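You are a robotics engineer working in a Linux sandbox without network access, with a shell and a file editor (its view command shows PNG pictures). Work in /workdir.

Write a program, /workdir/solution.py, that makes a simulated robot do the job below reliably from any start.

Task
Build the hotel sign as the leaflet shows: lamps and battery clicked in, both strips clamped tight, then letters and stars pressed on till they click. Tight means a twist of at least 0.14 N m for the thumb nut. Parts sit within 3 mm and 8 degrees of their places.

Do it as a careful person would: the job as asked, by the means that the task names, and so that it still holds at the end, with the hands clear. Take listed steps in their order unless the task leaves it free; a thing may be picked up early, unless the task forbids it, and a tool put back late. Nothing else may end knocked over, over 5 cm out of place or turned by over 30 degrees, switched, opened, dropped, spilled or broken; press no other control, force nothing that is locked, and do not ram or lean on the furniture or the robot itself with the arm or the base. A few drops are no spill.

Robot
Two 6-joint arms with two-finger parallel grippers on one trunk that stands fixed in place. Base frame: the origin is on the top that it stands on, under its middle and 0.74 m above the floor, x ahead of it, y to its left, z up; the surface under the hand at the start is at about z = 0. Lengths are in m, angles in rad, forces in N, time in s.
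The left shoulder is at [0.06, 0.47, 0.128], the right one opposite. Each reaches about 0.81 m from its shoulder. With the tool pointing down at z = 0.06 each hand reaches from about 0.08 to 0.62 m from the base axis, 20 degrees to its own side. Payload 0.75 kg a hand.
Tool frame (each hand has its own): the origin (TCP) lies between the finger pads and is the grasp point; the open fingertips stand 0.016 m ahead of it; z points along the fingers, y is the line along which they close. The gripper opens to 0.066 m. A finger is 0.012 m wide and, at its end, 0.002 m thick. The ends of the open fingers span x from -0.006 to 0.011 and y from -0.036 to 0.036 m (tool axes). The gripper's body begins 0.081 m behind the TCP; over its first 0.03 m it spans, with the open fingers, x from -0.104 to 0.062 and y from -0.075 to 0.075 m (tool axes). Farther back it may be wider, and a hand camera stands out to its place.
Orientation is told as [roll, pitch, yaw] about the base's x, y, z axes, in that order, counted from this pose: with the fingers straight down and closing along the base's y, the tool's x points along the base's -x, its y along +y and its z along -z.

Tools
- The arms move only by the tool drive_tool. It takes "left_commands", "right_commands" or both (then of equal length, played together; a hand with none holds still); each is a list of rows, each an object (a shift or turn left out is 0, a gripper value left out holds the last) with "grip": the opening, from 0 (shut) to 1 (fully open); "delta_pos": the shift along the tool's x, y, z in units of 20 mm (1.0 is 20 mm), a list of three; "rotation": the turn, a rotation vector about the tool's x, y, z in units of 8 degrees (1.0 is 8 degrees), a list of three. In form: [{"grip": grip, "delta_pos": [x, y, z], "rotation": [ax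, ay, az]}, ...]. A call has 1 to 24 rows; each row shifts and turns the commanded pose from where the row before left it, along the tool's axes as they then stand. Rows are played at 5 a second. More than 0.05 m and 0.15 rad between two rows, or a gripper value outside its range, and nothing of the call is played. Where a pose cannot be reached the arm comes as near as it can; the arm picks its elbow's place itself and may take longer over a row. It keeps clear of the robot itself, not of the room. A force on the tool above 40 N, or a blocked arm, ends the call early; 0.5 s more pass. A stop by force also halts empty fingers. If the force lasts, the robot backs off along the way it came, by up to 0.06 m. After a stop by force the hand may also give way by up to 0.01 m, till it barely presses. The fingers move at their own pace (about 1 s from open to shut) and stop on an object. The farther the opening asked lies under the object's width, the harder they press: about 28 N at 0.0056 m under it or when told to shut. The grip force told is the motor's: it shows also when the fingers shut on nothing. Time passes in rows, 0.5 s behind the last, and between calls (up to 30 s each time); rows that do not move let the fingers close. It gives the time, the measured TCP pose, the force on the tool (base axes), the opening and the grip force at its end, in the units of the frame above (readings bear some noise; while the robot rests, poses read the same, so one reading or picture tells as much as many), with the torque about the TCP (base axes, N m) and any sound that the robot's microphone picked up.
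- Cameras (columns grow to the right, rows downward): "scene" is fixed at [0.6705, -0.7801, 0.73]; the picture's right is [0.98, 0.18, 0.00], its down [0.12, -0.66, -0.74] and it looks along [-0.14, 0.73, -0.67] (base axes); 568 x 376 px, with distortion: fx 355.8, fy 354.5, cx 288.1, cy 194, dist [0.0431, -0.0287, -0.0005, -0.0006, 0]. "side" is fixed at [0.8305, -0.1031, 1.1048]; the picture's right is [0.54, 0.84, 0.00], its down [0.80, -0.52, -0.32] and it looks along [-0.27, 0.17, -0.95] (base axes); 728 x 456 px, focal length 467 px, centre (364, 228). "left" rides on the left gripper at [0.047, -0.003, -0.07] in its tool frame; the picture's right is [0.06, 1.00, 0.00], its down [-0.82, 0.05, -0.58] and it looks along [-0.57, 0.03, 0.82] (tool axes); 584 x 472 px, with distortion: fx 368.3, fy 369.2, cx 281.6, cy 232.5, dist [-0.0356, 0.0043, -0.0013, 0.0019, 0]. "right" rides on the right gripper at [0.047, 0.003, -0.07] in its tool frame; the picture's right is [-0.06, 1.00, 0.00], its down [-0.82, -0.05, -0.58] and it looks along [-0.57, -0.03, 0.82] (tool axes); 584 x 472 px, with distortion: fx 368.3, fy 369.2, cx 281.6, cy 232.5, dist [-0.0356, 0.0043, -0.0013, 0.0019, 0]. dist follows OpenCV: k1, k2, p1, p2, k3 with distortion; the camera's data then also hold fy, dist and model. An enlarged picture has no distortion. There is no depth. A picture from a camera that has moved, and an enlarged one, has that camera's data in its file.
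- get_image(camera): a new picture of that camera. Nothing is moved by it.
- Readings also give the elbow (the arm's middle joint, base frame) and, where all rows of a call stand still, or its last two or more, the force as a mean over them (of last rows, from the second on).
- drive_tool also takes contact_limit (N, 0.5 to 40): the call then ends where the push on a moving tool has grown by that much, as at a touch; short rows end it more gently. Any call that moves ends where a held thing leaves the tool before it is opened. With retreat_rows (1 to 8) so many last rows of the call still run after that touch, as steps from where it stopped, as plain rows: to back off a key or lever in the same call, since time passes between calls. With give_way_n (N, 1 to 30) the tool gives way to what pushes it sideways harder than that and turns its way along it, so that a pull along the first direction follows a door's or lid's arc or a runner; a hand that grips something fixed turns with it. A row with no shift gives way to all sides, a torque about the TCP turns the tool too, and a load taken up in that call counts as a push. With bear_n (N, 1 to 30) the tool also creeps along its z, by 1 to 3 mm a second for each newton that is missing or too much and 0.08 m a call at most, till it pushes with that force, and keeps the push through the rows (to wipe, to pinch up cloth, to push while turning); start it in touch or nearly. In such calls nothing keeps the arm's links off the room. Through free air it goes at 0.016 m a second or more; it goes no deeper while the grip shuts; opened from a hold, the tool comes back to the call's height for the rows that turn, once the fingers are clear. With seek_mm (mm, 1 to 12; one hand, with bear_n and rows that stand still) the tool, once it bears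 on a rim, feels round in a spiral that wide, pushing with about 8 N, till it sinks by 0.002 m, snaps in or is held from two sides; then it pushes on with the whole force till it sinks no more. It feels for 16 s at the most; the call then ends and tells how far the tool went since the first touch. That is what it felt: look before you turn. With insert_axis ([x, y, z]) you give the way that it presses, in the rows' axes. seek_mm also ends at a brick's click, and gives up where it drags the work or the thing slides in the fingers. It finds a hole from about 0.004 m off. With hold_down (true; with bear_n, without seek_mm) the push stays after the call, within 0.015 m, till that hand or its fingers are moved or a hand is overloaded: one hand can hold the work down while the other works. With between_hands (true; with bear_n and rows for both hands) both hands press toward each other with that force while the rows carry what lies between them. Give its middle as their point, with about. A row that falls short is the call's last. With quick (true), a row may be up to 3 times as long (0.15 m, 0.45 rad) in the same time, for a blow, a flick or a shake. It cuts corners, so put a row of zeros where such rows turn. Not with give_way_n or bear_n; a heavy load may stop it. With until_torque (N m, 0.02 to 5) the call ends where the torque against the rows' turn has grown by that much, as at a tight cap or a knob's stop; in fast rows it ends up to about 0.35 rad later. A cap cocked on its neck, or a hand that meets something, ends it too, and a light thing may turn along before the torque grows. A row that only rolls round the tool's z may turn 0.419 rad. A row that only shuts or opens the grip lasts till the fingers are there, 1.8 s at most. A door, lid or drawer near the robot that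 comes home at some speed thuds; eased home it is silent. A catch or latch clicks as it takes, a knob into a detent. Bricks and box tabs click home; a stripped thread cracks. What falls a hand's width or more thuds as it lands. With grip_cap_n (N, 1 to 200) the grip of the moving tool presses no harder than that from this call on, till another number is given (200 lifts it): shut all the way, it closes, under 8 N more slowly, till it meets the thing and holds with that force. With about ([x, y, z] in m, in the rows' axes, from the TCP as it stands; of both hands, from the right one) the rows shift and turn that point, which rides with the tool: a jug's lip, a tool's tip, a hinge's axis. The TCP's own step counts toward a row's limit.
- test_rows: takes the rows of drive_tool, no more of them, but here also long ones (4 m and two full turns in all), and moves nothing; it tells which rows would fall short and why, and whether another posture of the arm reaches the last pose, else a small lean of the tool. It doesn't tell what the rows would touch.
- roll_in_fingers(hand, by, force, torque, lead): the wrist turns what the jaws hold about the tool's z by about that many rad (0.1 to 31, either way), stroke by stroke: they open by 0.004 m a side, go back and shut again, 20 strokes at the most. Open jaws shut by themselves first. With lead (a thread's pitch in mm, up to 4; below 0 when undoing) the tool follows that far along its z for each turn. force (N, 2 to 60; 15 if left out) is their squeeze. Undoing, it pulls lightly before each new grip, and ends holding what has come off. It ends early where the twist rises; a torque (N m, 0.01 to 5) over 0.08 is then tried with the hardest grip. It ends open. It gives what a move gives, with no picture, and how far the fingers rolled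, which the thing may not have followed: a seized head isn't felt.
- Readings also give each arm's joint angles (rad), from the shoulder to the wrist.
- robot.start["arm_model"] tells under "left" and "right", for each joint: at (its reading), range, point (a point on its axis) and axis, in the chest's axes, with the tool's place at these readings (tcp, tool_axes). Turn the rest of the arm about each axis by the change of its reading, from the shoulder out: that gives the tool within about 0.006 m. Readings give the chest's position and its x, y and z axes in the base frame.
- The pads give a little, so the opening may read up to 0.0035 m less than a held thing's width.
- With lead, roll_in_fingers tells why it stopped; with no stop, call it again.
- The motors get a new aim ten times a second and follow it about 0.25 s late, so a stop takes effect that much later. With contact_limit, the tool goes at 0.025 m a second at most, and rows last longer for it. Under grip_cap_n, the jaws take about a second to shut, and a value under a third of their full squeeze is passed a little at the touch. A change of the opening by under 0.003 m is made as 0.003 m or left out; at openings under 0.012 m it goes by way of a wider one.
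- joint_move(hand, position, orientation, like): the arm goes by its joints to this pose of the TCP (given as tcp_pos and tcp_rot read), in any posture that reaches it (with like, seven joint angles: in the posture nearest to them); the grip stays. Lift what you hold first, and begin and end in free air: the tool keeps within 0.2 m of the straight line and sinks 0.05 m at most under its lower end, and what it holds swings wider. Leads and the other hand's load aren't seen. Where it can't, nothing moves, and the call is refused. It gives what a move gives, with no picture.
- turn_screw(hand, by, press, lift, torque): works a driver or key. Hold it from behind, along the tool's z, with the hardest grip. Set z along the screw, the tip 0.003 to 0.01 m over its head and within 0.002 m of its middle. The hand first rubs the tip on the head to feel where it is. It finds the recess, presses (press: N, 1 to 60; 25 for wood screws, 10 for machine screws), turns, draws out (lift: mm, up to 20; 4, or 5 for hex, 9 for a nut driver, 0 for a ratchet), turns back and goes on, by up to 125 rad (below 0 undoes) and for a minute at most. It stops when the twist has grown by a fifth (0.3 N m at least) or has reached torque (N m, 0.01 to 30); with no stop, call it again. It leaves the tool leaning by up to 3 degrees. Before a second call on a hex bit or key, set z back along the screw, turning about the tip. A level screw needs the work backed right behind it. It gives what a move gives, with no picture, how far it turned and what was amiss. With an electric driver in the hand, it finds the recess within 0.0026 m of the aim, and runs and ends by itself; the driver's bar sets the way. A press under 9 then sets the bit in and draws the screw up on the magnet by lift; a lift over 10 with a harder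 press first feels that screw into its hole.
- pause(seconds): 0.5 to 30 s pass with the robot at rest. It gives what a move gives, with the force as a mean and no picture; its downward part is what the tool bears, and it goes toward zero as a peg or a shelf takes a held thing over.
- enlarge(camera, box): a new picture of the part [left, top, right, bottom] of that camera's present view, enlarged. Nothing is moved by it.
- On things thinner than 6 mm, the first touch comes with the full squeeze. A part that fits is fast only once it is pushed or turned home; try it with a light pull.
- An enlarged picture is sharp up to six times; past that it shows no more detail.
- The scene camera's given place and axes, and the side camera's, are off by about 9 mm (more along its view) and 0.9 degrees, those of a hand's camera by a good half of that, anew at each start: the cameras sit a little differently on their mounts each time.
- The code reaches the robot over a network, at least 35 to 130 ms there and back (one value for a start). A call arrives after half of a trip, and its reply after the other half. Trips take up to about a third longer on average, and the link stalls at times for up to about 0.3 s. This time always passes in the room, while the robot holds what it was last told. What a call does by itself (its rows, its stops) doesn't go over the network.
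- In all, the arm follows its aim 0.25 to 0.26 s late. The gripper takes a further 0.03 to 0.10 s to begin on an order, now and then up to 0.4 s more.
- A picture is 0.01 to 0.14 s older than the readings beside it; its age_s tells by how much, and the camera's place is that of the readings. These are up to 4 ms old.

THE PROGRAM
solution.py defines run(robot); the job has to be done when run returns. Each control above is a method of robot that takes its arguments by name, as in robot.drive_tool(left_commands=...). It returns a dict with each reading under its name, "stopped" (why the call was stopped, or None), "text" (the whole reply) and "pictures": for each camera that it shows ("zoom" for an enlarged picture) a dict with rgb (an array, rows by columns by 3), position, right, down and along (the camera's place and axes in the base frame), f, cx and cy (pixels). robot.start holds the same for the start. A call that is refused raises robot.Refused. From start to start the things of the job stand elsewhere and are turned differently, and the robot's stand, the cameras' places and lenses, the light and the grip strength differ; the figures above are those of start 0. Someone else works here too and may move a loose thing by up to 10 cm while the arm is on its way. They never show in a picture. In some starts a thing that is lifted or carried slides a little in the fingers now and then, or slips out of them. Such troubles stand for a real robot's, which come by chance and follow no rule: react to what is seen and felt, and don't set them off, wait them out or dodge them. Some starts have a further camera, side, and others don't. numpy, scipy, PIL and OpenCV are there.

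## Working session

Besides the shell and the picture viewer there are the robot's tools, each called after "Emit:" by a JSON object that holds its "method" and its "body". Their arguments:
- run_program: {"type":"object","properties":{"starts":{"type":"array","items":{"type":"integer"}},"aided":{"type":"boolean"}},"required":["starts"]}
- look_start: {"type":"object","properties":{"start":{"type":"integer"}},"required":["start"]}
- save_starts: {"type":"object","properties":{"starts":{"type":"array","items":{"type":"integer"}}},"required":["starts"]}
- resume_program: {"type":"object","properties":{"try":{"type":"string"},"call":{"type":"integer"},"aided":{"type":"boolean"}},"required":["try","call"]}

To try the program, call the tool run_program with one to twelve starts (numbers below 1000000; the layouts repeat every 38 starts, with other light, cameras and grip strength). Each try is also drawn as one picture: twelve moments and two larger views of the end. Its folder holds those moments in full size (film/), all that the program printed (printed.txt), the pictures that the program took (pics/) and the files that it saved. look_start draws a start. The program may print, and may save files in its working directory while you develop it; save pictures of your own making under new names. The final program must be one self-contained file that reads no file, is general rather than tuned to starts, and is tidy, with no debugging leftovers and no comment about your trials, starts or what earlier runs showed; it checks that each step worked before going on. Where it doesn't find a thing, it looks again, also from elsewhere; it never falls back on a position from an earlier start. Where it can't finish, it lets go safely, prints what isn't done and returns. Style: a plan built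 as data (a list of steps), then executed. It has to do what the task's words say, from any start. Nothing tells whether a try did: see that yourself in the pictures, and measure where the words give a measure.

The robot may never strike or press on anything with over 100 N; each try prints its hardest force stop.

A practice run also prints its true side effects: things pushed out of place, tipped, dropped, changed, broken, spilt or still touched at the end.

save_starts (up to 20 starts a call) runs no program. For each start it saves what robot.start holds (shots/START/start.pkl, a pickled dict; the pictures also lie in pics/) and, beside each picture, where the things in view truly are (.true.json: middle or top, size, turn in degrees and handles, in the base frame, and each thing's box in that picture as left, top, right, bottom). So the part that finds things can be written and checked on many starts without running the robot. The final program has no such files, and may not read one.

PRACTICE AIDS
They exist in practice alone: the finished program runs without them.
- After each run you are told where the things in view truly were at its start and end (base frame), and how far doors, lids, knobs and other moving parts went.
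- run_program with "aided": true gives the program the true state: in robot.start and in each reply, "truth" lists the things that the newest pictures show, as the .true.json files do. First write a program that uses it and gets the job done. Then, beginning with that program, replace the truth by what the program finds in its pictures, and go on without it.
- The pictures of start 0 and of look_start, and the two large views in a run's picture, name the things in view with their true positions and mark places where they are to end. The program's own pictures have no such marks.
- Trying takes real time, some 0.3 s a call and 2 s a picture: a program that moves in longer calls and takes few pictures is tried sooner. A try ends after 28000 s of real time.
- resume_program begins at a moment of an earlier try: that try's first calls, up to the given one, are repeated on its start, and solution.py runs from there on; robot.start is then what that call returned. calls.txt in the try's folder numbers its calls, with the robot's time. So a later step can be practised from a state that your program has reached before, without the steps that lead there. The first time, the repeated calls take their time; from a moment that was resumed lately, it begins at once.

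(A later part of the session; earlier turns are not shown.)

```bash
cd /workdir && R=runs/026_start2; sed -n 1026,1042p $R/log.txt | cut -c1-190; sed -n 1043,1170p $R/log.txt | grep -v "^     \|shots\|find {'star': 1} $\|   case\|sight" | cut -c1-170; sed -n 1108,1116p $R/log.txt | cut -c1-190;  sed -n 50,60p $R/log.txt | cut -c1-190; R=runs/026_start3; sed -n 288,355p $R/log.txt | grep -v "sight\|inch" | cut -c1-170
```

```text
  sight 0.74 rel [ 0.5  0.  16.1 -0.1 -0.4  0.2] K [-0.8  2.3 18.3] case 0.66 [404.1 -29.9   0.  -91.9   0.2] v320
     l inch #964 t 1258.8 tip [444.3  30.4  40.1] dq [  0   0  29  11 -43  -9] lag [  0 -25  -5  -1   3  -3] F [ 4.9 -6.1  1.7] Mz 0.05 w 31.4 32.8  
  sight 0.75 rel [ 0.4  0.3 10.  -0.3  0.5 -0.3] K [-0.7  2.3 18.1] case 0.64 [404.5 -29.6  -0.  -91.8   0.2] v321
     l inch #966 t 1260.4 tip [444.8  30.8  36.6] dq [  0  -2  21  12 -30 -16] lag [  0 -23   3   1 -11  -3] F [ 1.9 -4.6  7.7] Mz 0.08 w 31.4 33.2  
  sight 0.79 rel [ 0.3 -0.   6.7 -0.2  0.9 -0.3] K [-0.5  2.4 17.6] case 0.63 [404.8 -29.2   0.1 -91.8   0.3] v322
     l bear #968 t 1262.7 tip [443.8  31.6  32.7] dq [ 0  2  9  0 -9 -5] lag [ 0  6 -1 -9 13  5] F [ 1.2 -0.3  5. ] Mz -0.08 w 31.4 32.6  
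     l bear #969 t 1264.5 tip [443.   31.2  30.7] dq [  2   2   2 -12  -5   2] lag [  0  35  19 -11  12  -4] F [ 4.3 -7.3 23.6] Mz 0.16 w 31.4 33.2  
     l bear #970 t 1265.9 tip [443.1  30.2  30.7] dq [ -4   0   3  14  -7 -17] lag [ -7  44  21 -19   9   7] F [ 4.8 -4.2 24.2] Mz 0.27 w 31.4 33.0  
     l bear #971 t 1267.5 tip [443.1  30.2  30.7] dq [0 0 0 0 0 0] lag [ -5  65  17 -25  14  12] F [-0.1  2.8 26.7] Mz 0.14 w 31.4 32.8  
     l bear #972 t 1269.1 tip [442.9  29.8  29.6] dq [ 0  2  0 -2 -2 -2] lag [  2  85  23 -32  27  18] F [ 0.4 -0.5 32.7] Mz 0.09 w 31.8 33.0  
     l bear #973 t 1271.9 tip [443.2  30.2  30.6] dq [-2  0 -3  9  7  8] lag [  0 -12  -2  -2   0   2] F [ 0.1 -0.3  4.5] Mz 0.11 w 31.8 33.3  
  sight 0.70 rel [ 0.4  0.9  1.8 -0.5  1.1 -1.2] K [ 0.1  2.6 17.2] case 0.62 [404.4 -29.5  -0.  -91.8   0.6] v323
     l grip #975 t 1273.5 tip [443.3  30.4  30.9] dq [ 0  0  0  0  0 -1] lag [  0 -12  -2  -2   0   3] F [ 1.7 -2.2  3.1] Mz 0.04 w 47.7 0.1  
     l glide #976 t 1274.6 tip [438.4  33.1  73.8] dq [ -5 -70 -28 -21  93  29] lag [ -3 -46  -2  -3  11   6] F [ 6.4 -8.7 -2.1] Mz -0.06 w 47.7 0.0  
!!! TROUBLE in see_laid the star hasn't come down on its seat v324
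     l jump #978 t 1277.6 tip [372.5 449.3 219.9] dq [  876  -693   394  -288   654 -2141] lag [  1 -28  -1   1   7 -10] F [ 8.5 -1.   2. ] Mz -0.03 w 47.7 0.0  
     r jump #979 t 1279.4 tip [361.4 -92.7 135.6] dq [ 829  606 -534   -5  -72   93] lag [  3  -3 -18   2  -1  -2] F [-6.9 -8.3 -2.3] Mz 0.0 w 65.9 0.0  
  route star [437  29  35 122   2] ('left', 'lean', 13, 'open', 47, 'tip', [1, -3, 6], 'elbow 0.87')
  thing 0.89 [439.   27.3  36.3 121.6   0.3] change [-2.5 -0.3  1.1 -0.3  2.6 -0.1] v327
  thing 0.77 [439.5  28.2  29.9 121.7   2. ] change [ 0.6 -0.9 -6.4  1.8 -1.2  0.1] v328
  load 0.62 K [ 4.8  2.2 21.7] v329
  onward 0.5 ([440, 31, 27, 124, 0], 'SEAT', 'lean', 8, 'elbow 0.79') tip [ 2.8 -0.9  5.9] firm [0.]
  KEPT star [ -60.   35.   27. -144.    0.] v338
STEP 23 press on the star call 1014 t 1312.1 cpu 158 MB 257
  route star [571 353   7   3   0] ('left', 'lean', 22, 'open', 47, 'tip', [1, 3, 6], 'elbow 1.46')
  thing 0.74 [568.1 358.6   3.5   3.5   5.9] change [-2.7  6.  -3.4 -5.2 -2.8  0.9] v339
  thing 0.73 [569.1 358.8   4.3   4.1   9.8] change [ 1.1  0.1  0.7 -3.5 -1.7  0.6] v340
  load 0.82 K [ 3.4  1.8 20.3] v341
  onward 3.7 ([325, 393, 0, 100, 0], 'REST', 'lean', 23, 'elbow 2.02') tip [-1.6  2.1  4.4] firm [inf]
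  route star [330 393   0 100   0] ('left', 'lean', 22, 'open', 47, 'tip', [1, 3, 6], 'elbow 1.98')
  thing 0.90 [325.2 391.1   6.3 102.    0.1] change [-1.2  5.5  6.3  0.  -0.   2.3] v342
  route star [325 391   6 102   0] ('left', 'lean', 22, 'open', 47, 'tip', [1, 3, 6], 'elbow 1.98')
  thing 0.90 [324.1 391.1   6.3 102.1   0.1] change [ 0.2  1.1  0.  -0.  -0.   0.1] v343
  thing 0.82 [324.9 392.1   4.1 102.1   0.2] change [ 0.8 -1.  -2.2  0.   0.2 -0. ] v344
  load 0.88 K [-1.2  3.  23.2] v345
  onward 3.5 ([325, 393, 0, 100, 0], 'REST', 'lean', 22, 'elbow 2.01') tip [2.  3.1 9.1] firm [inf]
!!! TROUBLE in put the star has slipped out of the fingers v346
  find {'star': 1} star 0.73/1.06 [303 252   1  16   0]
  route star [303 252   1  16   0] ('left', 'lean', 22, 'open', 47, 'tip', [-2, 2, 6], 'elbow 1.74')
  thing 0.92 [304.9 254.3   6.5  16.3   0.1] change [ 1.9  1.5  5.8  0.2 -0.2  0.1] v349
  thing 0.86 [305.6 254.6   5.   16.6   0.1] change [ 0.7  0.1 -1.4 -0.1  0.   0.4] v350
!!! TROUBLE in see_load the star has slipped out of the fingers v351
  find {'star': 1} star 0.79/1.00 [296 250   2  -2   0]
  route star [296 250   2  -2   0] ('left', 'lean', 22, 'open', 47, 'tip', [-3, -2, 6], 'elbow 1.64')
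  thing 0.87 [297.8 250.9   6.8  -2.2   0.4] change [ 1.6  0.7  5.2 -0.3 -0.3 -0. ] v354
  thing 0.84 [297.3 251.5   3.7  -1.9   0.3] change [-0.5  0.6 -3.1  0.4  0.6  0.3] v355
  load 0.80 K [-0.8  2.7 22.7] v356
  onward 3.6 ([312, 343, 0, 0, 0], 'REST', 'lean', 22, 'elbow 1.83') tip [-3.2 -1.3  8.4] firm [inf]
  route star [311 343   0   0   0] ('left', 'lean', 22, 'open', 47, 'tip', [-3, -2, 6], 'elbow 1.82')
!!! TROUBLE in see_thing the star isn't where it was v357
  find {'star': 1} star 0.72/1.00 [331 259   1   2   0]
     l grip #1037 t 1334.8 tip [319.7 392.7  40.2] dq [ 1  2  4  0 -5 -2] lag [ 2  2 -1  1 -6 -4] F [ 0.2 -0.9  3.3] Mz 0.03 w 47.0 0.1  
     l glide #1038 t 1336.0 tip [321.  392.2   9.4] dq [   2   70   34   14 -107  -30] lag [ 6  2 -1  0 -1 -2] F [ 1.1 -1.4  2.6] Mz 0.08 w 47.0 0.0  
     l grip #1039 t 1337.0 tip [320.5 393.7   8.9] dq [ 4  1  2  0  0 -1] lag [ 2  1 -3  0 -1 -1] F [-1.1 -0.3  4. ] Mz -0.11 w 30.0 33.2  
     l glide #1040 t 1338.4 tip [323.2 381.4  76.5] dq [ -26 -124 -117  -39  229   54] lag [ -6 -29 -14   1   7  -1] F [ 0.1  0.3 -4.9] Mz -0.07 w 30.0 33.5  
  load 0.88 K [-1.2  3.  23.2] v345
  onward 3.5 ([325, 393, 0, 100, 0], 'REST', 'lean', 22, 'elbow 2.01') tip [2.  3.1 9.1] firm [inf]
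     l jump #1042 t 1339.4 tip [323.8 381.   77.5] dq [ 0 -1 -3  0  2  0] lag [-27 -33  -5  20   9  16] F [ 2.1 -1.2  0.6] Mz 0.07 w 0.0 26.0 stopped (left hand): the held thing left the too
!!! TROUBLE in put the star has slipped out of the fingers v346
     l grip #1043 t 1340.4 tip [324.1 381.3  77.6] dq [0 0 0 2 0 0] lag [-27 -33  -5  18   9  16] F [ 0.6 -0.3  0.5] Mz -0.02 w 15.9 0.1  
  DRAG [555 -28   0 -23   0] ('->', [517, -50, 0, -42, 0], 'right', [132, -33, 16], 'lean', -40, 6)
     l jump #54 t 78.9 tip [371.4 448.9 221.4] dq [ 630 -921  902  269  630 2921] lag [  2 -24  -3   2   8   3] F [ 7.1 -0.4  3.4] Mz 0.01 w 65.9 0.1  
     r jump #55 t 81.0 tip [ 651.6 -138.8   97.9] dq [  295  1082 -1103   534  -442  -683] lag [  1  -5 -17   9  -5  -7] F [-17.2  -5.8  -1.5] Mz 0.08 w 65.9 0.1  
   case 0.74 [553.9 -29.3   0.1 -22.4   0.1] err [ 0.1  0.1  0.   0.1  0.8 -1.3] v020
     r glide #57 t 82.6 tip [ 652.4 -118.7   15.5] dq [  33  240 -230  -30   51   63] lag [  7   6 -24   1  11  12] F [-4.4 -3.5  5. ] Mz 0.02 w 33.3 1.1  
     r glide #59 t 83.8 tip [ 662.4 -110.1   11. ] dq [   4    1   44   37 -103  -63] lag [  3 -48  -5   1  -2  -3] F [17.6  7.1 -0.8] Mz 0.09 w 32.9 0.1  
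     r inch #60 t 84.8 tip [ 661.9 -109.6   10.7] dq [ 0 -3  8  5 -4 -2] lag [  0 -20 -34  -1  14   8] F [-0.2 -0.1  0.2] Mz -0.01 w 32.9 0.1  
     r inch #61 t 85.8 tip [ 661.9 -109.5   12.3] dq [ 0 -2 -1  0  2  0] lag [  0 -22 -34  -5  11   8] F [-2.3 -1.1 -2.5] Mz -0.04 w 32.9 0.0  
     r inch #62 t 86.8 tip [ 664.4 -109.1   26.9] dq [  0  -2 -41 -11  24  16] lag [  0 -22  11   6 -12  -7] F [-16.   -6.3   0.7] Mz -0.13 w 32.9 0.1  
!!! TROUBLE in drag the fingers met something on their way down v021
     r grip #63 t 88.5 tip [ 662.7 -110.6   14. ] dq [  0   6  25   0 -14  -9] lag [  0 -28 -14   6   2   2] F [-0.5  0.  -2.4] Mz -0.07 w 48.8 0.0  
     r bear #264 t 317.0 tip [ 426.7 -149.6   13.3] dq [ 0  2  4  0 -4  2] lag [ 1 24 10  3  7  0] F [ 5.7  4.  17.8] Mz 0.06 w 55.2 28.7  
     r bear #265 t 318.4 tip [ 427.1 -149.2   10.1] dq [  0   5   3   0 -10   0] lag [-1 32 16  2  2 -1] F [ 4.7  4.4 22.9] Mz 0.04 w 55.2 29.2  [('heard', 'snap')]
     r bear #266 t 320.4 tip [ 427.1 -149.2   10.1] dq [0 0 0 0 0 0] lag [  0 -17  -1   0   0   0] F [-0.7 -0.3  1.6] Mz 0.01 w 55.2 28.8  
     r grip #267 t 321.5 tip [ 426.8 -148.9   10. ] dq [0 0 0 2 0 0] lag [  0 -17  -1  -2   0   0] F [-1.  -0.7  0.1] Mz -0.02 w 66.0 0.2  
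     r glide #268 t 322.9 tip [ 426.  -150.3   75.2] dq [  0 -86 -85  -2 167   0] lag [  0 -38 -19   0  11  -4] F [-0.5 -0.5 -4.8] Mz 0.0 w 66.0 0.0  
  KEPT battery [62.  35.   6.2  0.   0. ] v089
STEP 8 lay on the letter strip call 268 t 322.9 cpu 54 MB 242
  route letter strip [ 483 -444   16 -179    0] ('right', 'lean', 0, 'open', 65, 'tip', [0, 0, 0], 'elbow 1.52')
     r jump #269 t 325.9 tip [ 483.3 -443.1   86.1] dq [-663 -164  221    9  -22 2635] lag [ -4 -38  -1   1  -1   7] F [9.9 0.6 0.2] Mz 0.05 w 66.0 0.0  
  thing 0.98 [ 481.5 -447.9   14.9  179.3    0.5] change [ 1.8  3.4 -0.6  0.1 -0.6 -1.3] v090
     r glide #271 t 327.2 tip [ 482.  -446.9   45. ] dq [  -9   46   77    0 -124   25] lag [-4 -7  7  1 -9  1] F [0.2 0.5 3.2] Mz 0.07 w 66.0 0.1  
  thing 0.96 [ 481.6 -448.1   14.5  179.3    0.5] change [-0.2  0.2 -0.4 -0.   0.  -0.1] v091
     r glide #273 t 328.6 tip [ 482.2 -447.6   16.7] dq [ -3  43  37   3 -81  -5] lag [-2 -5  5 -2 -8  1] F [1.5 1.9 3.4] Mz 0.04 w 66.0 0.1  
     r grip #274 t 330.4 tip [ 482.6 -448.2   15.1] dq [ 0  2  3 -3 -8  0] lag [-2 -7  2  1  0  1] F [ 2.2 -0.1  5.6] Mz 0.03 w 49.2 28.9  
     r glide #275 t 332.6 tip [ 482.6 -449.   109.5] dq [  -2 -120 -155    0  275    1] lag [  0 -24  -4   0   0   0] F [-3.2 -0.9 -0.1] Mz -0.02 w 0.0 20.9 stopped in ro
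!!! TROUBLE in see_load the letter strip has slipped out of the fingers v092
     r grip #276 t 333.6 tip [ 483.2 -448.9  110. ] dq [ 0  0 -2  0  0  0] lag [  0 -24  -2   0   0   0] F [-3.2  0.1 -1.1] Mz -0.03 w 16.0 0.1  
     r jump #277 t 335.3 tip [ 372.2 -174.   148.2] dq [ 747   26 -165  -62  184 -818] lag [  5  -3 -16   0   7  -7] F [-7.7 -7.5 -3.8] Mz -0.06 w 16.0 0.1  
     r grip #278 t 336.7 tip [ 371.7 -173.   149.1] dq [ 5  3 -7 -5  7 -4] lag [ 0 -6 -9  5  0 -3] F [-4.4 -5.  -1.5] Mz -0.02 w 66.0 0.1  
   case 0.78 [380.4 -95.4   0.  -79.4   0.1] err [ 0.9  0.5 -0.4 -3.3 -0.4  2. ] v093
     r jump #280 t 338.6 tip [ 474.7 -453.3  186.3] dq [-504  -38   29 -433  118 -504] lag [ -4 -40   4  -7   5  -4] F [9.5 3.2 1. ] Mz 0.09 w 66.0 0.1  
  find {'letter strip': 1} letter strip 0.99/0.75 [ 483 -447   15  179    0]
  shots v094
  route letter strip [ 483 -447   15  179    0] ('right', 'lean', 0, 'open', 65, 'tip', [0, 0, 0], 'elbow 1.52')
     r jump #282 t 341.6 tip [ 484.6 -446.4  101. ] dq [-241    3  183  493 -370 1326] lag [-4 -1 -1  3  1  5] F [0.8 0.1 3.2] Mz 0.03 w 66.0 0.0  
  thing 0.98 [ 481.9 -446.5   15.6  179.1    0.5] change [ 0.8 -0.8  0.2 -0.2 -0.3 -0.1] v095
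     r glide #284 t 342.9 tip [ 483.1 -446.3   45.3] dq [  -3   79   79    7 -132    6] lag [-2 -5  5  2 -3  3] F [2.1 0.1 3.4] Mz 0.07 w 66.0 0.2  
  thing 0.96 [ 481.6 -446.6   15.2  179.     0.5] change [ 0.3  0.2 -0.4  0.  -0.1 -0. ] v096
     r glide #286 t 344.1 tip [ 482.  -446.4   17.6] dq [  0  43  35   0 -72   0] lag [ -3  -3   6   2 -10   3] F [1.8 0.6 3.4] Mz 0.03 w 66.0 0.0  
     r grip #288 t 346.9 tip [ 481.5 -447.2   14.4] dq [ 0  0  2  0 -2  0] lag [  0 -25   1   0  -4   3] F [5.9 0.1 1. ] Mz 0.01 w 49.2 29.0  
     r glide #289 t 348.5 tip [ 481.9 -448.6  108.9] dq [  -2 -120 -156   -3  276    7] lag [  2 -42 -12   3   7  -4] F [-1.   0.  -6.2] Mz 0.0 w 49.2 29.2  
  load 0.90 K [ 3.7  0.  14.8] v097
  onward 0.0 ([346, -102, 22, -79, 0], 'SEAT', 'lean', 0, 'elbow 1.31') tip [ 0.3  0.  -0.7] firm [0.]
     r jump #291 t 350.5 tip [ 346.7 -104.4  102. ] dq [ 862  129 -174    0   28 -911] lag [  5  -5 -12  -1   2  -1] F [-6.7 -8.3 -2.8] Mz -0.01 w 49.2 28.6  
     r glide #293 t 352.4 tip [ 346.1 -104.1   51.6] dq [   7   58   82  -13 -129    5] lag [  4  -8   3   2 -10   5] F [1.3 1.7 3. ] Mz -0.02 w 49.2 29.2  
     r glide #295 t 353.6 tip [ 346.1 -103.3   41.1] dq [ -2  19   9   6 -25  -7] lag [-2 -7  5  6 -8 -2] F [0.6 2.2 1.3] Mz 0.01 w 49.2 29.1  
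     r glide #309 t 363.8 tip [ 345.6 -103.3   22.7] dq [  2  20 -12  -5   9   6] lag [  1  -1 -17   1   9   0] F [-6.7 -8.1  1.9] Mz 0.04 w 49.2 29.4  
     r grip #311 t 365.3 tip [ 345.7 -103.3   23.2] dq [ 0  1 -2  0  2  0] lag [  1  -2 -15   1   7   0] F [-5.6 -6.7  0.3] Mz 0.0 w 65.2 0.0  
     r glide #312 t 366.5 tip [ 345.3 -103.9   73.6] dq [  0 -61 -78   0 143   0] lag [  1 -43 -12   1   4   0] F [ 0.2 -0.2 -4.6] Mz -0.02 w 65.2 0.0  
  laid rel [ 0.4  0.4  0.9 -0.1 -0.2 -0.1] case 0.83 [379.2 -96.8   0.1 -79.4   0.1] v108
  KEPT letter strip [  0.4 -34.6  22.   -0.1   0. ] v109
STEP 9 lay on the star strip call 313 t 366.5 cpu 60 MB 242
  route star strip [ 542 -530   13  180    1] ('right', 'lean', -1, 'open', 65, 'tip', [0, 0, 0], 'elbow 1.22')
     r jump #314 t 369.2 tip [ 540.3 -529.3   94.2] dq [-1044    34  -129    16    64   703] lag [ -5  -5 -14   5   3  -1] F [-9.3  1.6 -2.3] Mz -0.03 w 65.2 0.1  
  thing 0.57 [ 539.2 -528.4   14.7  179.2    1.3] change [ 3.2 -1.8  1.6  0.7 -2.4 -0.7] v110
     r glide #316 t 370.4 tip [ 539.  -528.4   42.9] dq [  7  83  38 -13 -68  26] lag [ 1 -4  2 -1 -5  3] F [ 2.5 -1.5  3. ] Mz 0.01 w 65.2 0.0  
!!! TROUBLE in see_thing the star strip isn't where it was v111
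     r grip #318 t 371.5 tip [ 539.1 -527.4   42. ] dq [ 2  2  0  0 -1  0] lag [-1 -6  2 -1 -4  3] F [ 1.7 -0.6  3.5] Mz 0.03 w 65.2 0.0  
     r glide #319 t 372.7 tip [ 538.7 -528.5   74. ] dq [ -2 -31 -58  -1  92   4] lag [  1 -44 -11   0   3  -1] F [ 1.8  0.2 -3.7] Mz -0.02 w 65.2 0.0  
     r jump #320 t 374.6 tip [ 390.7 -172.5  136.1] dq [ 897 -163   56  -74  133 -936] lag [  2 -40  -3   0   5  -8] F [9.  7.7 1.7] Mz 0.0 w 65.2 0.1  
   case 0.85 [379.7 -96.1   0.  -79.5   0.2] err [ 0.9  0.1  0.1 -3.5 -0.5  2.3] v112
```

```bash
cd /workdir && wc -l src/*.py && cat src/i_build.py
```

```text
   117 src/a_math.py
   132 src/b_shape.py
   230 src/c_view.py
   156 src/d_models.py
   297 src/e_hand.py
   242 src/f_world.py
   185 src/g_scout.py
   379 src/h_plan.py
   470 src/i_build.py
    60 src/j_run.py
  2268 total


# ---------------------------------------------------------------- handling the parts

# How far above its seat a part first meets its pegs, how far it is lowered from there, and below
# which height it is surely on them (mm).
ENTRY = {"lamp": (6.4, 3, 3.7), "battery": (6.4, 3, 3.7), "letter strip": (13, 7, 6), "star strip": (13, 7, 6),
         "bar": (20, 7, 6), "nut": (12, 6, 8.5), "star": (7, 3, 4.3), **dict.fromkeys(OUTLINES, (7, 3, 4.3))}
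THUMB = {"O": [(-12, 0), (12, 0)], "E": [(-12, 0), (-12, 0)], "L": [(-12, 5), (3, -15)]}
FEELING = np.array([(0, 0), (0, 0), (0, 0), (1, 0), (-1, 0), (0, 1), (0, -1), (0, 0)]) * MM
PAD = frame(p=UP * 3.5 * MM - TIP)
STILL = spread((0.5, 0.3, 0.5), (0.5, 1, 0.5))
SLID = spread((3, 1.2, 3), (2, 7, 2.5))
NEAR = spread((1.5, 1.5, 1.5), (0.5, 0.5, 0.6))
SPINDLE = TIP - (0.5 * MM, 0, 0)
SNUG, TIGHT = 0.17, 0.27


class Builder(Planner):
    """The skills. Each checks its result and raises Trouble if that isn't as it should be."""

    def __init__(self, robot):
        super().__init__(robot)
        self.scene = np.zeros(3)

    # seeing from near by

    def see_thing(self, hand, thing):
        fit = self.world.settle(hand.look(), thing.kind, thing.pose, spread((4, 4, 2.5), (0.5, 0.5, 2)))
        if fit.support < 0.55 or fit.share < 0.2:
            self.world.things.remove(thing)
            raise Trouble(f"the {thing.kind} isn't where it was")
        before, thing.pose = thing.pose, fit.pose
        return offset(before, fit.pose)

    def see_stance(self, thing):
        """From above, a thing on its side looks alike either way round; so look at its top or its underside."""
        hand, face = self.nearer(thing.middle), thing.pose[:3, 2]
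        x, y, _ = face * np.sign(face @ (thing.middle - hand.shoulder))
        for view in self.peek(hand, thing.middle, 0.17, 45 * DEG, math.atan2(y, x)):
            poses = thing.pose, thing.pose @ frame(ry(math.pi), UP * thing.shape.top)
            fit = max((view.track(SHAPES[thing.kind], T, spread(3, 2)) for T in poses), key=lambda f: f.support)
            thing.pose = fit.pose

    def check_load(self, hand):
        if hand.width < hand.held - 3 * MM:
            raise Trouble(f"the {hand.load.kind} has slipped out of the fingers")

    def see_load(self, hand, doubt=STILL):
        """Find how the part lies in the fingers; gives the picture with that part blanked out."""
        self.check_load(hand)
        view, load = hand.look(), hand.load
        fit = view.track(load.shape, hand.pose @ hand.hold, carry(doubt, PAD @ hand.hold))
        if fit.support < max(0.55, hand.support - 0.1):
            slid = view.track(load.shape, hand.pose @ hand.hold, carry(doubt + 2 * SLID, PAD @ hand.hold), 5)
            fit = slid if slid.support > fit.support + 0.08 else fit
        if fit.support < 0.4:
            raise Trouble(f"the {load.kind} can't be made out in the fingers")
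        hand.hold, hand.support, load.pose = inv(hand.pose) @ fit.pose, fit.support, fit.pose
        view.hide(load.hull(view))
        return view

    def see_seat(self, hand, view, kind, seat, anew=False):
        """The frame of a seat, from the case and, for what goes on a strip, from that strip."""
        case = self.see_case(hand, view, NEAR * (4 if anew else 1), anew=anew)
        if case is None:
            raise Trouble("the case can't be made out")
        base = "star strip" if kind == "star" else "letter strip" if kind in OUTLINES else None
        if base:
            for other, place in self.world.built:
                if place[2, 3] > (RIM + 2) * MM:
                    view.hide(Thing(other, case @ place).hull(view))
            place = dict(self.world.built)[base]
            fit = view.fit(SHAPES[base], case @ place, spread((0.7, 0.7, 0.3), (0.1, 0.1, 0.2)), (4, 3, 2))
            case = fit.pose @ flat(0, -np.sign(place[1, 3]) * ROW * MM, -RIM * MM)
        return case @ seat

    def sight(self, hand, seat, anew=False):
        return self.see_seat(hand, self.see_load(hand), hand.load.kind, seat, anew)

    # taking and putting down

    def come_down(self, hand, T, opening):
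        hand.glide(T, grip=opening, step=0.015)
        for _ in range(3):
            miss = apply(T, TIP) - hand.tip
            if hand.reply["stopped"] or norm(miss[:2]) < 1.3 * MM and abs(miss[2]) < 2 * MM:
                break
            hand.inch(hand.tip, miss)
        if hand.reply["stopped"] or hand.tip[2] > apply(T, TIP)[2] + 5 * MM:
            raise Trouble("the fingers met something on their way down")

    def pick(self, thing, seat):
        """Take a thing in the way that suits its seat best, and give the hand that has it."""
        self.scene, sure = thing.middle, False
        for _ in range(5):
            if tilt_of(thing.pose) > TOPPLED and not sure:
                sure = True
                self.see_stance(thing)
            hand, T, opening = self.route(thing, seat)
            if not hand:
                raise OutOfReach(f"no way is seen to bring the {thing.kind} to its place")
            grip = inv(thing.pose) @ T
            self.travel(hand, above(T, CLEAR))
            hand.spread()
            change = self.see_thing(hand, thing)
            if norm(change[:3]) < 8 * MM and norm(change[3:]) < 6 * DEG:
                hand.glide(above(thing.pose @ grip, 0.028))
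                T, before = thing.pose @ grip, thing.middle
                change = self.see_thing(hand, thing)
                if norm(change[:2]) < 3.5 * MM and norm(change[3:]) < 30 * DEG:
                    break
        else:
            raise Trouble(f"the {thing.kind} doesn't lie as it seemed to")
        T = thing.pose @ grip if norm(change[3:]) < 5 * DEG else shifted(T, thing.middle - before)
        if opening < hand.width - 0.01:
            hand.grip(opening)
        self.come_down(hand, T, opening)
        hand.load, hand.hold, hand.support, thing.origin = thing, inv(hand.pose) @ thing.pose, 0.0, thing.pose
        hand.grip(0)
        hand.held = max(hand.width, 8 * MM)
        self.check_load(hand)
        self.rise(hand, 0.11 if thing.kind in RAILED[:2] else CLEAR)
        askew = not np.isfinite(firmness(thing.kind, grip[None])[0])
        self.see_load(hand, SLID + askew * spread(1, (8, 4, 15)))
        return hand

    def let_go(self, hand):
        """Open the fingers as far as there is room for, and draw the hand back."""
        thing, hand.load = hand.load, None
        openings = np.minimum(hand.width + np.array([16, 12, 8, 5]) * MM, OPEN)
        over, _ = self.world.relief(thing).gaps(hand, np.tile(above(hand.pose, 2 * MM), (4, 1, 1)), openings)
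        hand.grip(openings[np.argmax(np.r_[over[1][:3] >= 0, True])])
        if thing:
            thing.pose = hand.pose @ hand.hold
        self.rise(hand)

    def put(self, hand, pose):
        thing, T = hand.load, pose @ inv(hand.hold)
        self.travel(hand, above(T, CLEAR))
        self.check_load(hand)
        self.scene = pose[:3, 3]
        hand.glide(above(T, 0.03), above(T, 0.012))
        miss = apply(above(T, 0.012), TIP) - hand.tip
        if norm(miss[:2]) > 1.5 * MM:
            hand.inch(hand.tip, miss)
        hand.glide(above(T, -MM), step=0.004)
        self.let_go(hand)
        thing.pose = level(thing.pose, self.world.floor(thing.kind, level(thing.pose)))

    def on_case(self, thing):
        return self.case.shape.height_at(apply(inv(self.case.pose), thing.middle)) > 0

    def fetch(self, kind, seat):
        """Get a part of this kind into a hand that can set it in; gives that hand and the seat as
        turned to suit it. On the way the part may be put down and taken anew."""
        if not self.world.of(kind):
            self.hunt(kind, self.home(kind), 40)
        if not self.world.of(kind):
            raise Trouble(f"no {kind} is to be found")
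        thing = min(self.world.of(kind), key=lambda t: (
            not self.on_case(t), t.misses, min(ease.grip(t.middle) for ease in self.ease.values())))
        thing.misses += 1
        for _ in range(4):
            hand = self.pick(thing, self.case.pose @ seat)
            _, _, pose, turn = self.onward(hand, thing, inv(hand.hold)[None], np.array([hand.width]), np.zeros(1),
                                           self.case.pose @ seat, 1.0)
            if turn is not None:
                return hand, seat @ turn
            if pose is None:
                raise Trouble(f"the {kind} lies badly in the fingers")
            self.put(hand, pose)
        raise OutOfReach(f"the {kind} doesn't get into a hand that reaches its place")

    # setting in

    def heights(self, thing, target):
        """How far the lowest and the highest corner of a part's underside are over its seat."""
        x, y = every(*np.array([thing.shape.low, thing.shape.high]).T * 0.7)
        z = apply(inv(target) @ thing.pose, stack(x, y, 0.0))[:, 2]
        return z.min(), z.max()

    def aim(self, hand, seat, target, height, aside):
        """Bring the part square over its seat, its lowest corner at this height; gives the seat's frame as seen then."""
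        thing = hand.load
        for _ in range(5):
            thing.pose = hand.pose @ hand.hold
            miss = apply(target, np.r_[aside, 0]) - thing.pose[:3, 3]
            miss[2] = height - self.heights(thing, target)[0]
            turn = -yaw_of(inv(target) @ thing.pose) * (thing.kind != "nut")
            if norm(miss[:2]) + abs(turn) * norm(thing.shape.high) * 0.7 < 0.8 * MM and abs(miss[2]) < 2.5 * MM:
                break
            hand.inch(thing.pose[:3, 3], miss, turn)
            target = self.sight(hand, seat)
        return target

    def lower(self, hand, seat, target, height):
        """Lower the part straight toward this height over its seat; gives the seat's frame as seen then."""
        thing = hand.load
        thing.pose = hand.pose @ hand.hold
        miss = target[:3, 3] - thing.pose[:3, 3]
        hand.inch(thing.pose[:3, 3], np.r_[miss[:2], height - self.heights(thing, target)[1]])
        return self.sight(hand, seat)

    def enter(self, hand, seat):
        """Thread the held part onto its pegs, pressing if it is one that clicks; gives the seat's frame."""
        thing, bias = hand.load, np.zeros(2)
        top, depth, down = np.array(ENTRY[thing.kind]) * MM
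        self.travel(hand, above(self.case.pose @ seat @ inv(hand.hold), CLEAR))
        self.scene = apply(self.case.pose, seat[:3, 3])
        target = self.sight(hand, seat, anew=True)
        for attempt, feeling in enumerate(FEELING):
            askew = tilt_of(inv(target) @ thing.pose) > 3 * DEG or np.ptp(self.heights(thing, target)) > 4 * MM
            for height in (top + 0.02, top + 0.007) if askew or not attempt else ():
                T = above(target @ inv(hand.hold), height)
                if not np.isfinite(hand.strain(T)):
                    raise Trouble(f"the place of the {thing.kind} is no longer within reach")
                hand.glide(T, step=0.015)
                target = self.sight(hand, seat)
            if not np.isfinite(firmness(thing.kind, inv(hand.hold)[None], 3)[0]):
                raise Trouble(f"the {thing.kind} has slid in the fingers")
            aside = bias + feeling
            target = self.aim(hand, seat, target, top + 0.004, aside)
            target = self.lower(hand, seat, shifted(target, target[:3, :2] @ aside), top - depth)
            if thing.kind not in LAID:
                square = norm((inv(target) @ thing.pose)[:2, 3] - aside) < 1.6 * MM
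                self.press_held(hand, target, min(26 + 3 * attempt, 37) if square else 13)
                if "snap" in hand.heard:
                    return target
            elif self.heights(thing, target)[1] < top - 2 * MM:
                hand.glide(above(target @ inv(hand.hold), down - 5 * MM), step=0.005)
            target = self.sight(hand, seat)
            if self.heights(thing, target)[1] < down:
                return target
            bias = self.misjudged(hand, target)
            target = self.lower(hand, seat, target, top + 0.005)
        raise Trouble(f"the {thing.kind} doesn't go on")

    def misjudged(self, hand, target):
        """A part that stands level on top of its pegs is at a known height. If it is seen at another, its
        distance from the camera is misjudged, and so it is seen this far beside its true place."""
        seen = inv(target) @ hand.load.pose
        ray = seen[:3, 3] - (inv(target) @ hand.pose @ hand.mount)[:3, 3]
        error = np.clip(seen[2, 3] - ENTRY[hand.load.kind][0] * MM, -1.5 * MM, 2 * MM)
        return error * ray[:2] / ray[2] * (tilt_of(seen) < 4 * DEG)

    def press(self, hand, point, stuck=lambda force: False):
        """Push a point of the tool down, harder and harder till the click, and keep the tool from tipping."""
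        upright, extra, firmer = hand.pose[:3, :3], np.zeros(3), np.zeros(3)
        for force in (13, 20, 26, 32, 37, 44):
            if "snap" in hand.heard or hand.reply["stopped"] or stuck(force):
                break
            tipped = rlog(upright @ hand.pose[:3, :3].T)
            firmer += 0.5 * tipped
            hand.bear(apply(hand.pose, point), UP * force + extra, tipped + firmer)
            extra += 0.6 * (UP * force - hand.force)
        hand.bear(apply(hand.pose, point), UP * 4, rlog(upright @ hand.pose[:3, :3].T) * ("snap" not in hand.heard))

    def press_held(self, hand, target, most):
        """Press the held part down, with more than this force only if it has begun to go onto its pegs."""
        def stuck(force):
            hand.load.pose = hand.pose @ hand.hold
            return force > (37 if self.heights(hand.load, target)[1] < ENTRY[hand.load.kind][2] * MM else most)

        self.press(hand, TIP, stuck)

    def thumb(self, hand, thing, seat, spot):
        """Press on the top of a part that is on its pegs, with the lower edge of the shut fingertips."""
        target = self.see_laid(hand, thing, seat, 5.5 * MM)
        R, spot = (target @ inv(hand.hold))[:3, :3], np.r_[np.array(spot) * MM, thing.shape.top]
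        edge = TIP + (np.clip(-R[2, 0] / (6 * DEG), -1, 1) * 5 * MM, 0, 0)
        hand.glide(frame(R, apply(thing.pose, spot) + UP * 0.02 - R @ edge), grip=32 * MM)
        self.see_laid(hand, thing, seat, 5.5 * MM)
        hand.grip(0)
        hand.glide(frame(R, apply(thing.pose, spot) + UP * 5 * MM - R @ edge), step=0.008)
        for _ in range(4):
            point = apply(hand.pose, edge)
            miss = apply(thing.pose, spot) + UP * 2 * MM - point
            if norm(miss * (1, 1, 0.5)) < 1.2 * MM:
                break
            hand.inch(point, miss)
        self.press(hand, edge)
        self.rise(hand)

    def keep(self, thing, seat):
        self.world.things.remove(thing)
        self.expected[thing.kind] -= 1
        self.world.build(self.world.built + [(thing.kind, seat)])

    # the steps

    def see_laid(self, hand, thing, seat, most):
        """Check that a part that was let go lies at most this high over its seat; gives the seat's frame."""
        if hand.width < 30 * MM or thing.kind in LAID:
            hand.spread()
        view, loose = hand.look(), spread((1, 1, 3), (1, 1, 0.5))
        fit = view.track(thing.shape, self.case.pose @ above(seat, max(most - 4 * MM, 0)), NEAR + loose)
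        thing.pose = fit.pose
        view.hide(thing.hull(view))
        camera, target = view.camera, self.see_seat(hand, view, thing.kind, seat)
        thing.pose = view.camera @ inv(camera) @ fit.pose
        if fit.support < 0.5 or norm((inv(target) @ thing.pose)[:2, 3]) > 2.5 * MM or self.heights(thing, target)[1] > most:
            raise Trouble(f"the {thing.kind} hasn't come down on its seat")
        return target

    def click(self, kind, seat):
        hand, seat = self.fetch(kind, seat)
        thing, hand.heard = hand.load, ""
        self.enter(hand, seat)
        self.let_go(hand)
        for spot in THUMB.get(kind, [(0, 0)] * 2) * 2:
            if "snap" not in hand.heard:
                self.thumb(hand, thing, seat, spot)
        if "snap" not in hand.heard:
            self.see_laid(hand, thing, seat, 1.3 * MM)
        self.keep(thing, seat)

    def lay(self, kind, seat):
        hand, seat = self.fetch(kind, seat)
        thing = hand.load
        self.enter(hand, seat)
        self.let_go(hand)
        off = inv(self.see_laid(hand, thing, seat, (9 if kind == "nut" else 4.5) * MM)) @ thing.pose
        self.keep(thing, seat @ (flat(0, 0, off[2, 3]) if kind == "nut" else level(off, 0)))

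    def see_nut(self, hand, seat):
        """Where the fingertips should be to turn the nut, and how high the nut stands over its seat."""
        view, (_, last) = hand.look(), self.world.built[-1]
        nut = Thing("nut", self.case.pose @ last)
        nut.pose = view.track(nut.shape, nut.pose, NEAR + spread((0.5, 0.5, 1.5), 0)).pose
        view.hide(nut.hull(view))
        camera, target = view.camera, self.see_seat(hand, view, "nut", seat)
        height = (inv(target) @ view.camera @ inv(camera) @ nut.pose)[2, 3]
        self.world.build(self.world.built[:-1] + [("nut", above(seat, max(height, 0)))])
        return target[:3, 3] + UP * NUT_GRIP, height

    def tighten(self, kind, seat):
        relief = self.world.relief()
        hand = min(self.hands, key=lambda h: self.spindle(h, self.case.pose @ seat, relief)[1])
        q, cost = self.spindle(hand, self.case.pose @ seat, relief)
        if not np.isfinite(cost):
            raise OutOfReach("no hand can turn the nut where it is")
        self.scene = apply(self.case.pose, seat[:3, 3])
        (first, last), upright = q[[0, -1], 5] - hand.error[5], hand.fk(q[0])
        self.travel(hand, above(upright, 0.06))
        hand.spread()
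        self.see_seat(hand, hand.look(), "case", np.eye(4), anew=True)
        for height in (0.025, 0.002):
            goal, R = self.see_nut(hand, seat)[0], upright[:3, :3]
            hand.glide(frame(R, goal + UP * height - R @ SPINDLE), grip=32 * MM, step=0.015)
        for _ in range(math.ceil(70 / (last - first))):
            for _ in range(3):
                goal, height = self.see_nut(hand, seat)
                point = apply(hand.pose, SPINDLE)
                if norm((goal - point) * (1, 1, 0.55)) < 1.4 * MM:
                    break
                hand.inch(point, goal - point)
            hand.grip(0)
            tight = self.twist(hand, last)
            hand.grip(32 * MM)
            if tight:
                self.rise(hand)
                if height > 2.5 * MM:
                    raise Trouble("the nut is stiff but not down")
                return self.world.build(self.world.built[:-1] + [("nut", seat)])
            for _ in range(3):
                if hand.tip[2] < goal[2] - 3.5 * MM:
                    hand.inch(hand.tip, UP * (goal[2] - hand.tip[2]))
            hand.roll(first, SPINDLE)
        raise Trouble("the nut doesn't come tight")

    def check_nut(self, hand):
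        if abs(hand.width - 21 * MM) > 3 * MM:
            raise Trouble("the fingers have no hold of the nut")

    def twist(self, hand, last):
        """Turn the nut till the wrist is at its end or it is tight, which is then told."""
        self.check_nut(hand)
        hand.roll(last, SPINDLE, until_torque=SNUG)
        for _ in range(20):
            self.check_nut(hand)
            if hand.torque > TIGHT or hand.q[5] > last - 0.1:
                break
            hand.roll(hand.q[5] + 0.2, SPINDLE)
        tight = hand.torque > TIGHT
        if hand.torque > 0.1:
            hand.roll(hand.q[5], SPINDLE)
        return tight

    def bring(self, jobs, *later, shunned=()):
        """Drag the case to where the hands reach the places of these parts with ease."""
        for k in range(8):
            drag = self.case_drag(jobs, list(later), shunned, 0.5 + 0.5 * k)
            if not drag:
                return
            self.drag(*drag)

    def drag(self, hand, hold, width, path):
        start, opening = self.case.pose, min(width + 12 * MM, OPEN)
        self.scene = start[:3, 3]
        self.travel(hand, above(start @ hold, CLEAR))
        hand.spread()
        case = self.see_seat(hand, hand.look(), "case", np.eye(4), anew=True)
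        if apart(start, case) > 0.015:
            return
        hand.glide(above(case @ hold, 0.028), grip=opening)
        self.come_down(hand, self.see_seat(hand, hand.look(), "case", np.eye(4)) @ hold, opening)
        hold = inv(self.case.pose) @ hand.pose
        hand.grip(0)
        behind = np.zeros(3)
        for part in np.array_split(path, math.ceil(len(path) / 5)) + [path[-1:]]:
            if abs(hand.width - width) > 5 * MM or hand.reply["stopped"] or apart(self.case.pose, path[-1]) < 4 * MM:
                break
            hand.glide(*shifted(part @ hold, behind + UP * 1.5 * MM), step=0.016)
            behind += (apply(part[-1] @ hold, TIP) - hand.tip) * (1, 1, 0)
            self.case.pose = level(hand.pose @ inv(hold), 0)
            self.see_case(hand, hand.look(), spread((2, 2, 1), (0.3, 0.3, 4)), 100, anew=False)
            if apart(self.case.pose, part[-1]) > 0.025:
                break
        hand.grip(min(hand.width + 12 * MM, OPEN))
        self.rise(hand)
        self.look_at_case(hand)

    def look_at_case(self, hand):
        for slant in (25, 40, 10):
            for view in self.peek(hand, self.case.pose[:3, 3], 0.25, slant * DEG):
                if self.see_case(hand, view, spread((5, 5, 1), (0.3, 0.3, 5)), 20) is not None:
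                    return
        raise Trouble("the case can't be made out")

    def clear(self):
        for hand in self.hands:
            self.park(hand)

    # after trouble

    def set_aside(self, hand):
        """Put down what a hand holds: on a free spot, where it came from, or else right below the hand."""
        thing = hand.load
        if hand.width > hand.held - 3 * MM:
            self.rise(hand)
            relief = self.world.relief(thing)
            _, _, pose, _ = self.onward(hand, thing, inv(hand.hold)[None], np.array([hand.width]), np.zeros(1), None)
            for pose in [pose] * (pose is not None) + [thing.origin]:
                free = (relief.height(apply(pose, thing.shape.point), 1) < pose[2, 3] + 5 * MM).all()
                if free and np.isfinite(relief.cost(hand, above(pose, 3 * MM) @ inv(hand.hold), hand.width)):
                    return self.put(hand, pose)
            P = np.vstack([apply(hand.pose @ hand.hold, thing.shape.point), hand.tip])
            hand.glide(shifted(hand.pose, -UP * (P[:, 2] - relief.height(P, 1)).min()), step=0.008)
        self.scene = hand.tip
        self.let_go(hand)
        self.world.things.remove(thing)

    def recover(self):
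        """Empty the hands and look again at the case and at the place where things went wrong."""
        for hand in self.hands:
            if hand.load:
                self.set_aside(hand)
            elif hand.tip[2] < CLEAR - 0.01:
                self.let_go(hand)
        if not self.world.of("case"):
            return
        self.look_at_case(self.nearer(self.case.middle))
        hand = self.nearer(self.scene)
        for view in self.peek(hand, self.scene * (1, 1, 0), 0.28):
            self.world.check(view)
            self.find_all([view], anywhere=True)
        for kind in self.expected:
            if kind not in FURNITURE:
                self.hunt(kind, self.scene, 6)
```

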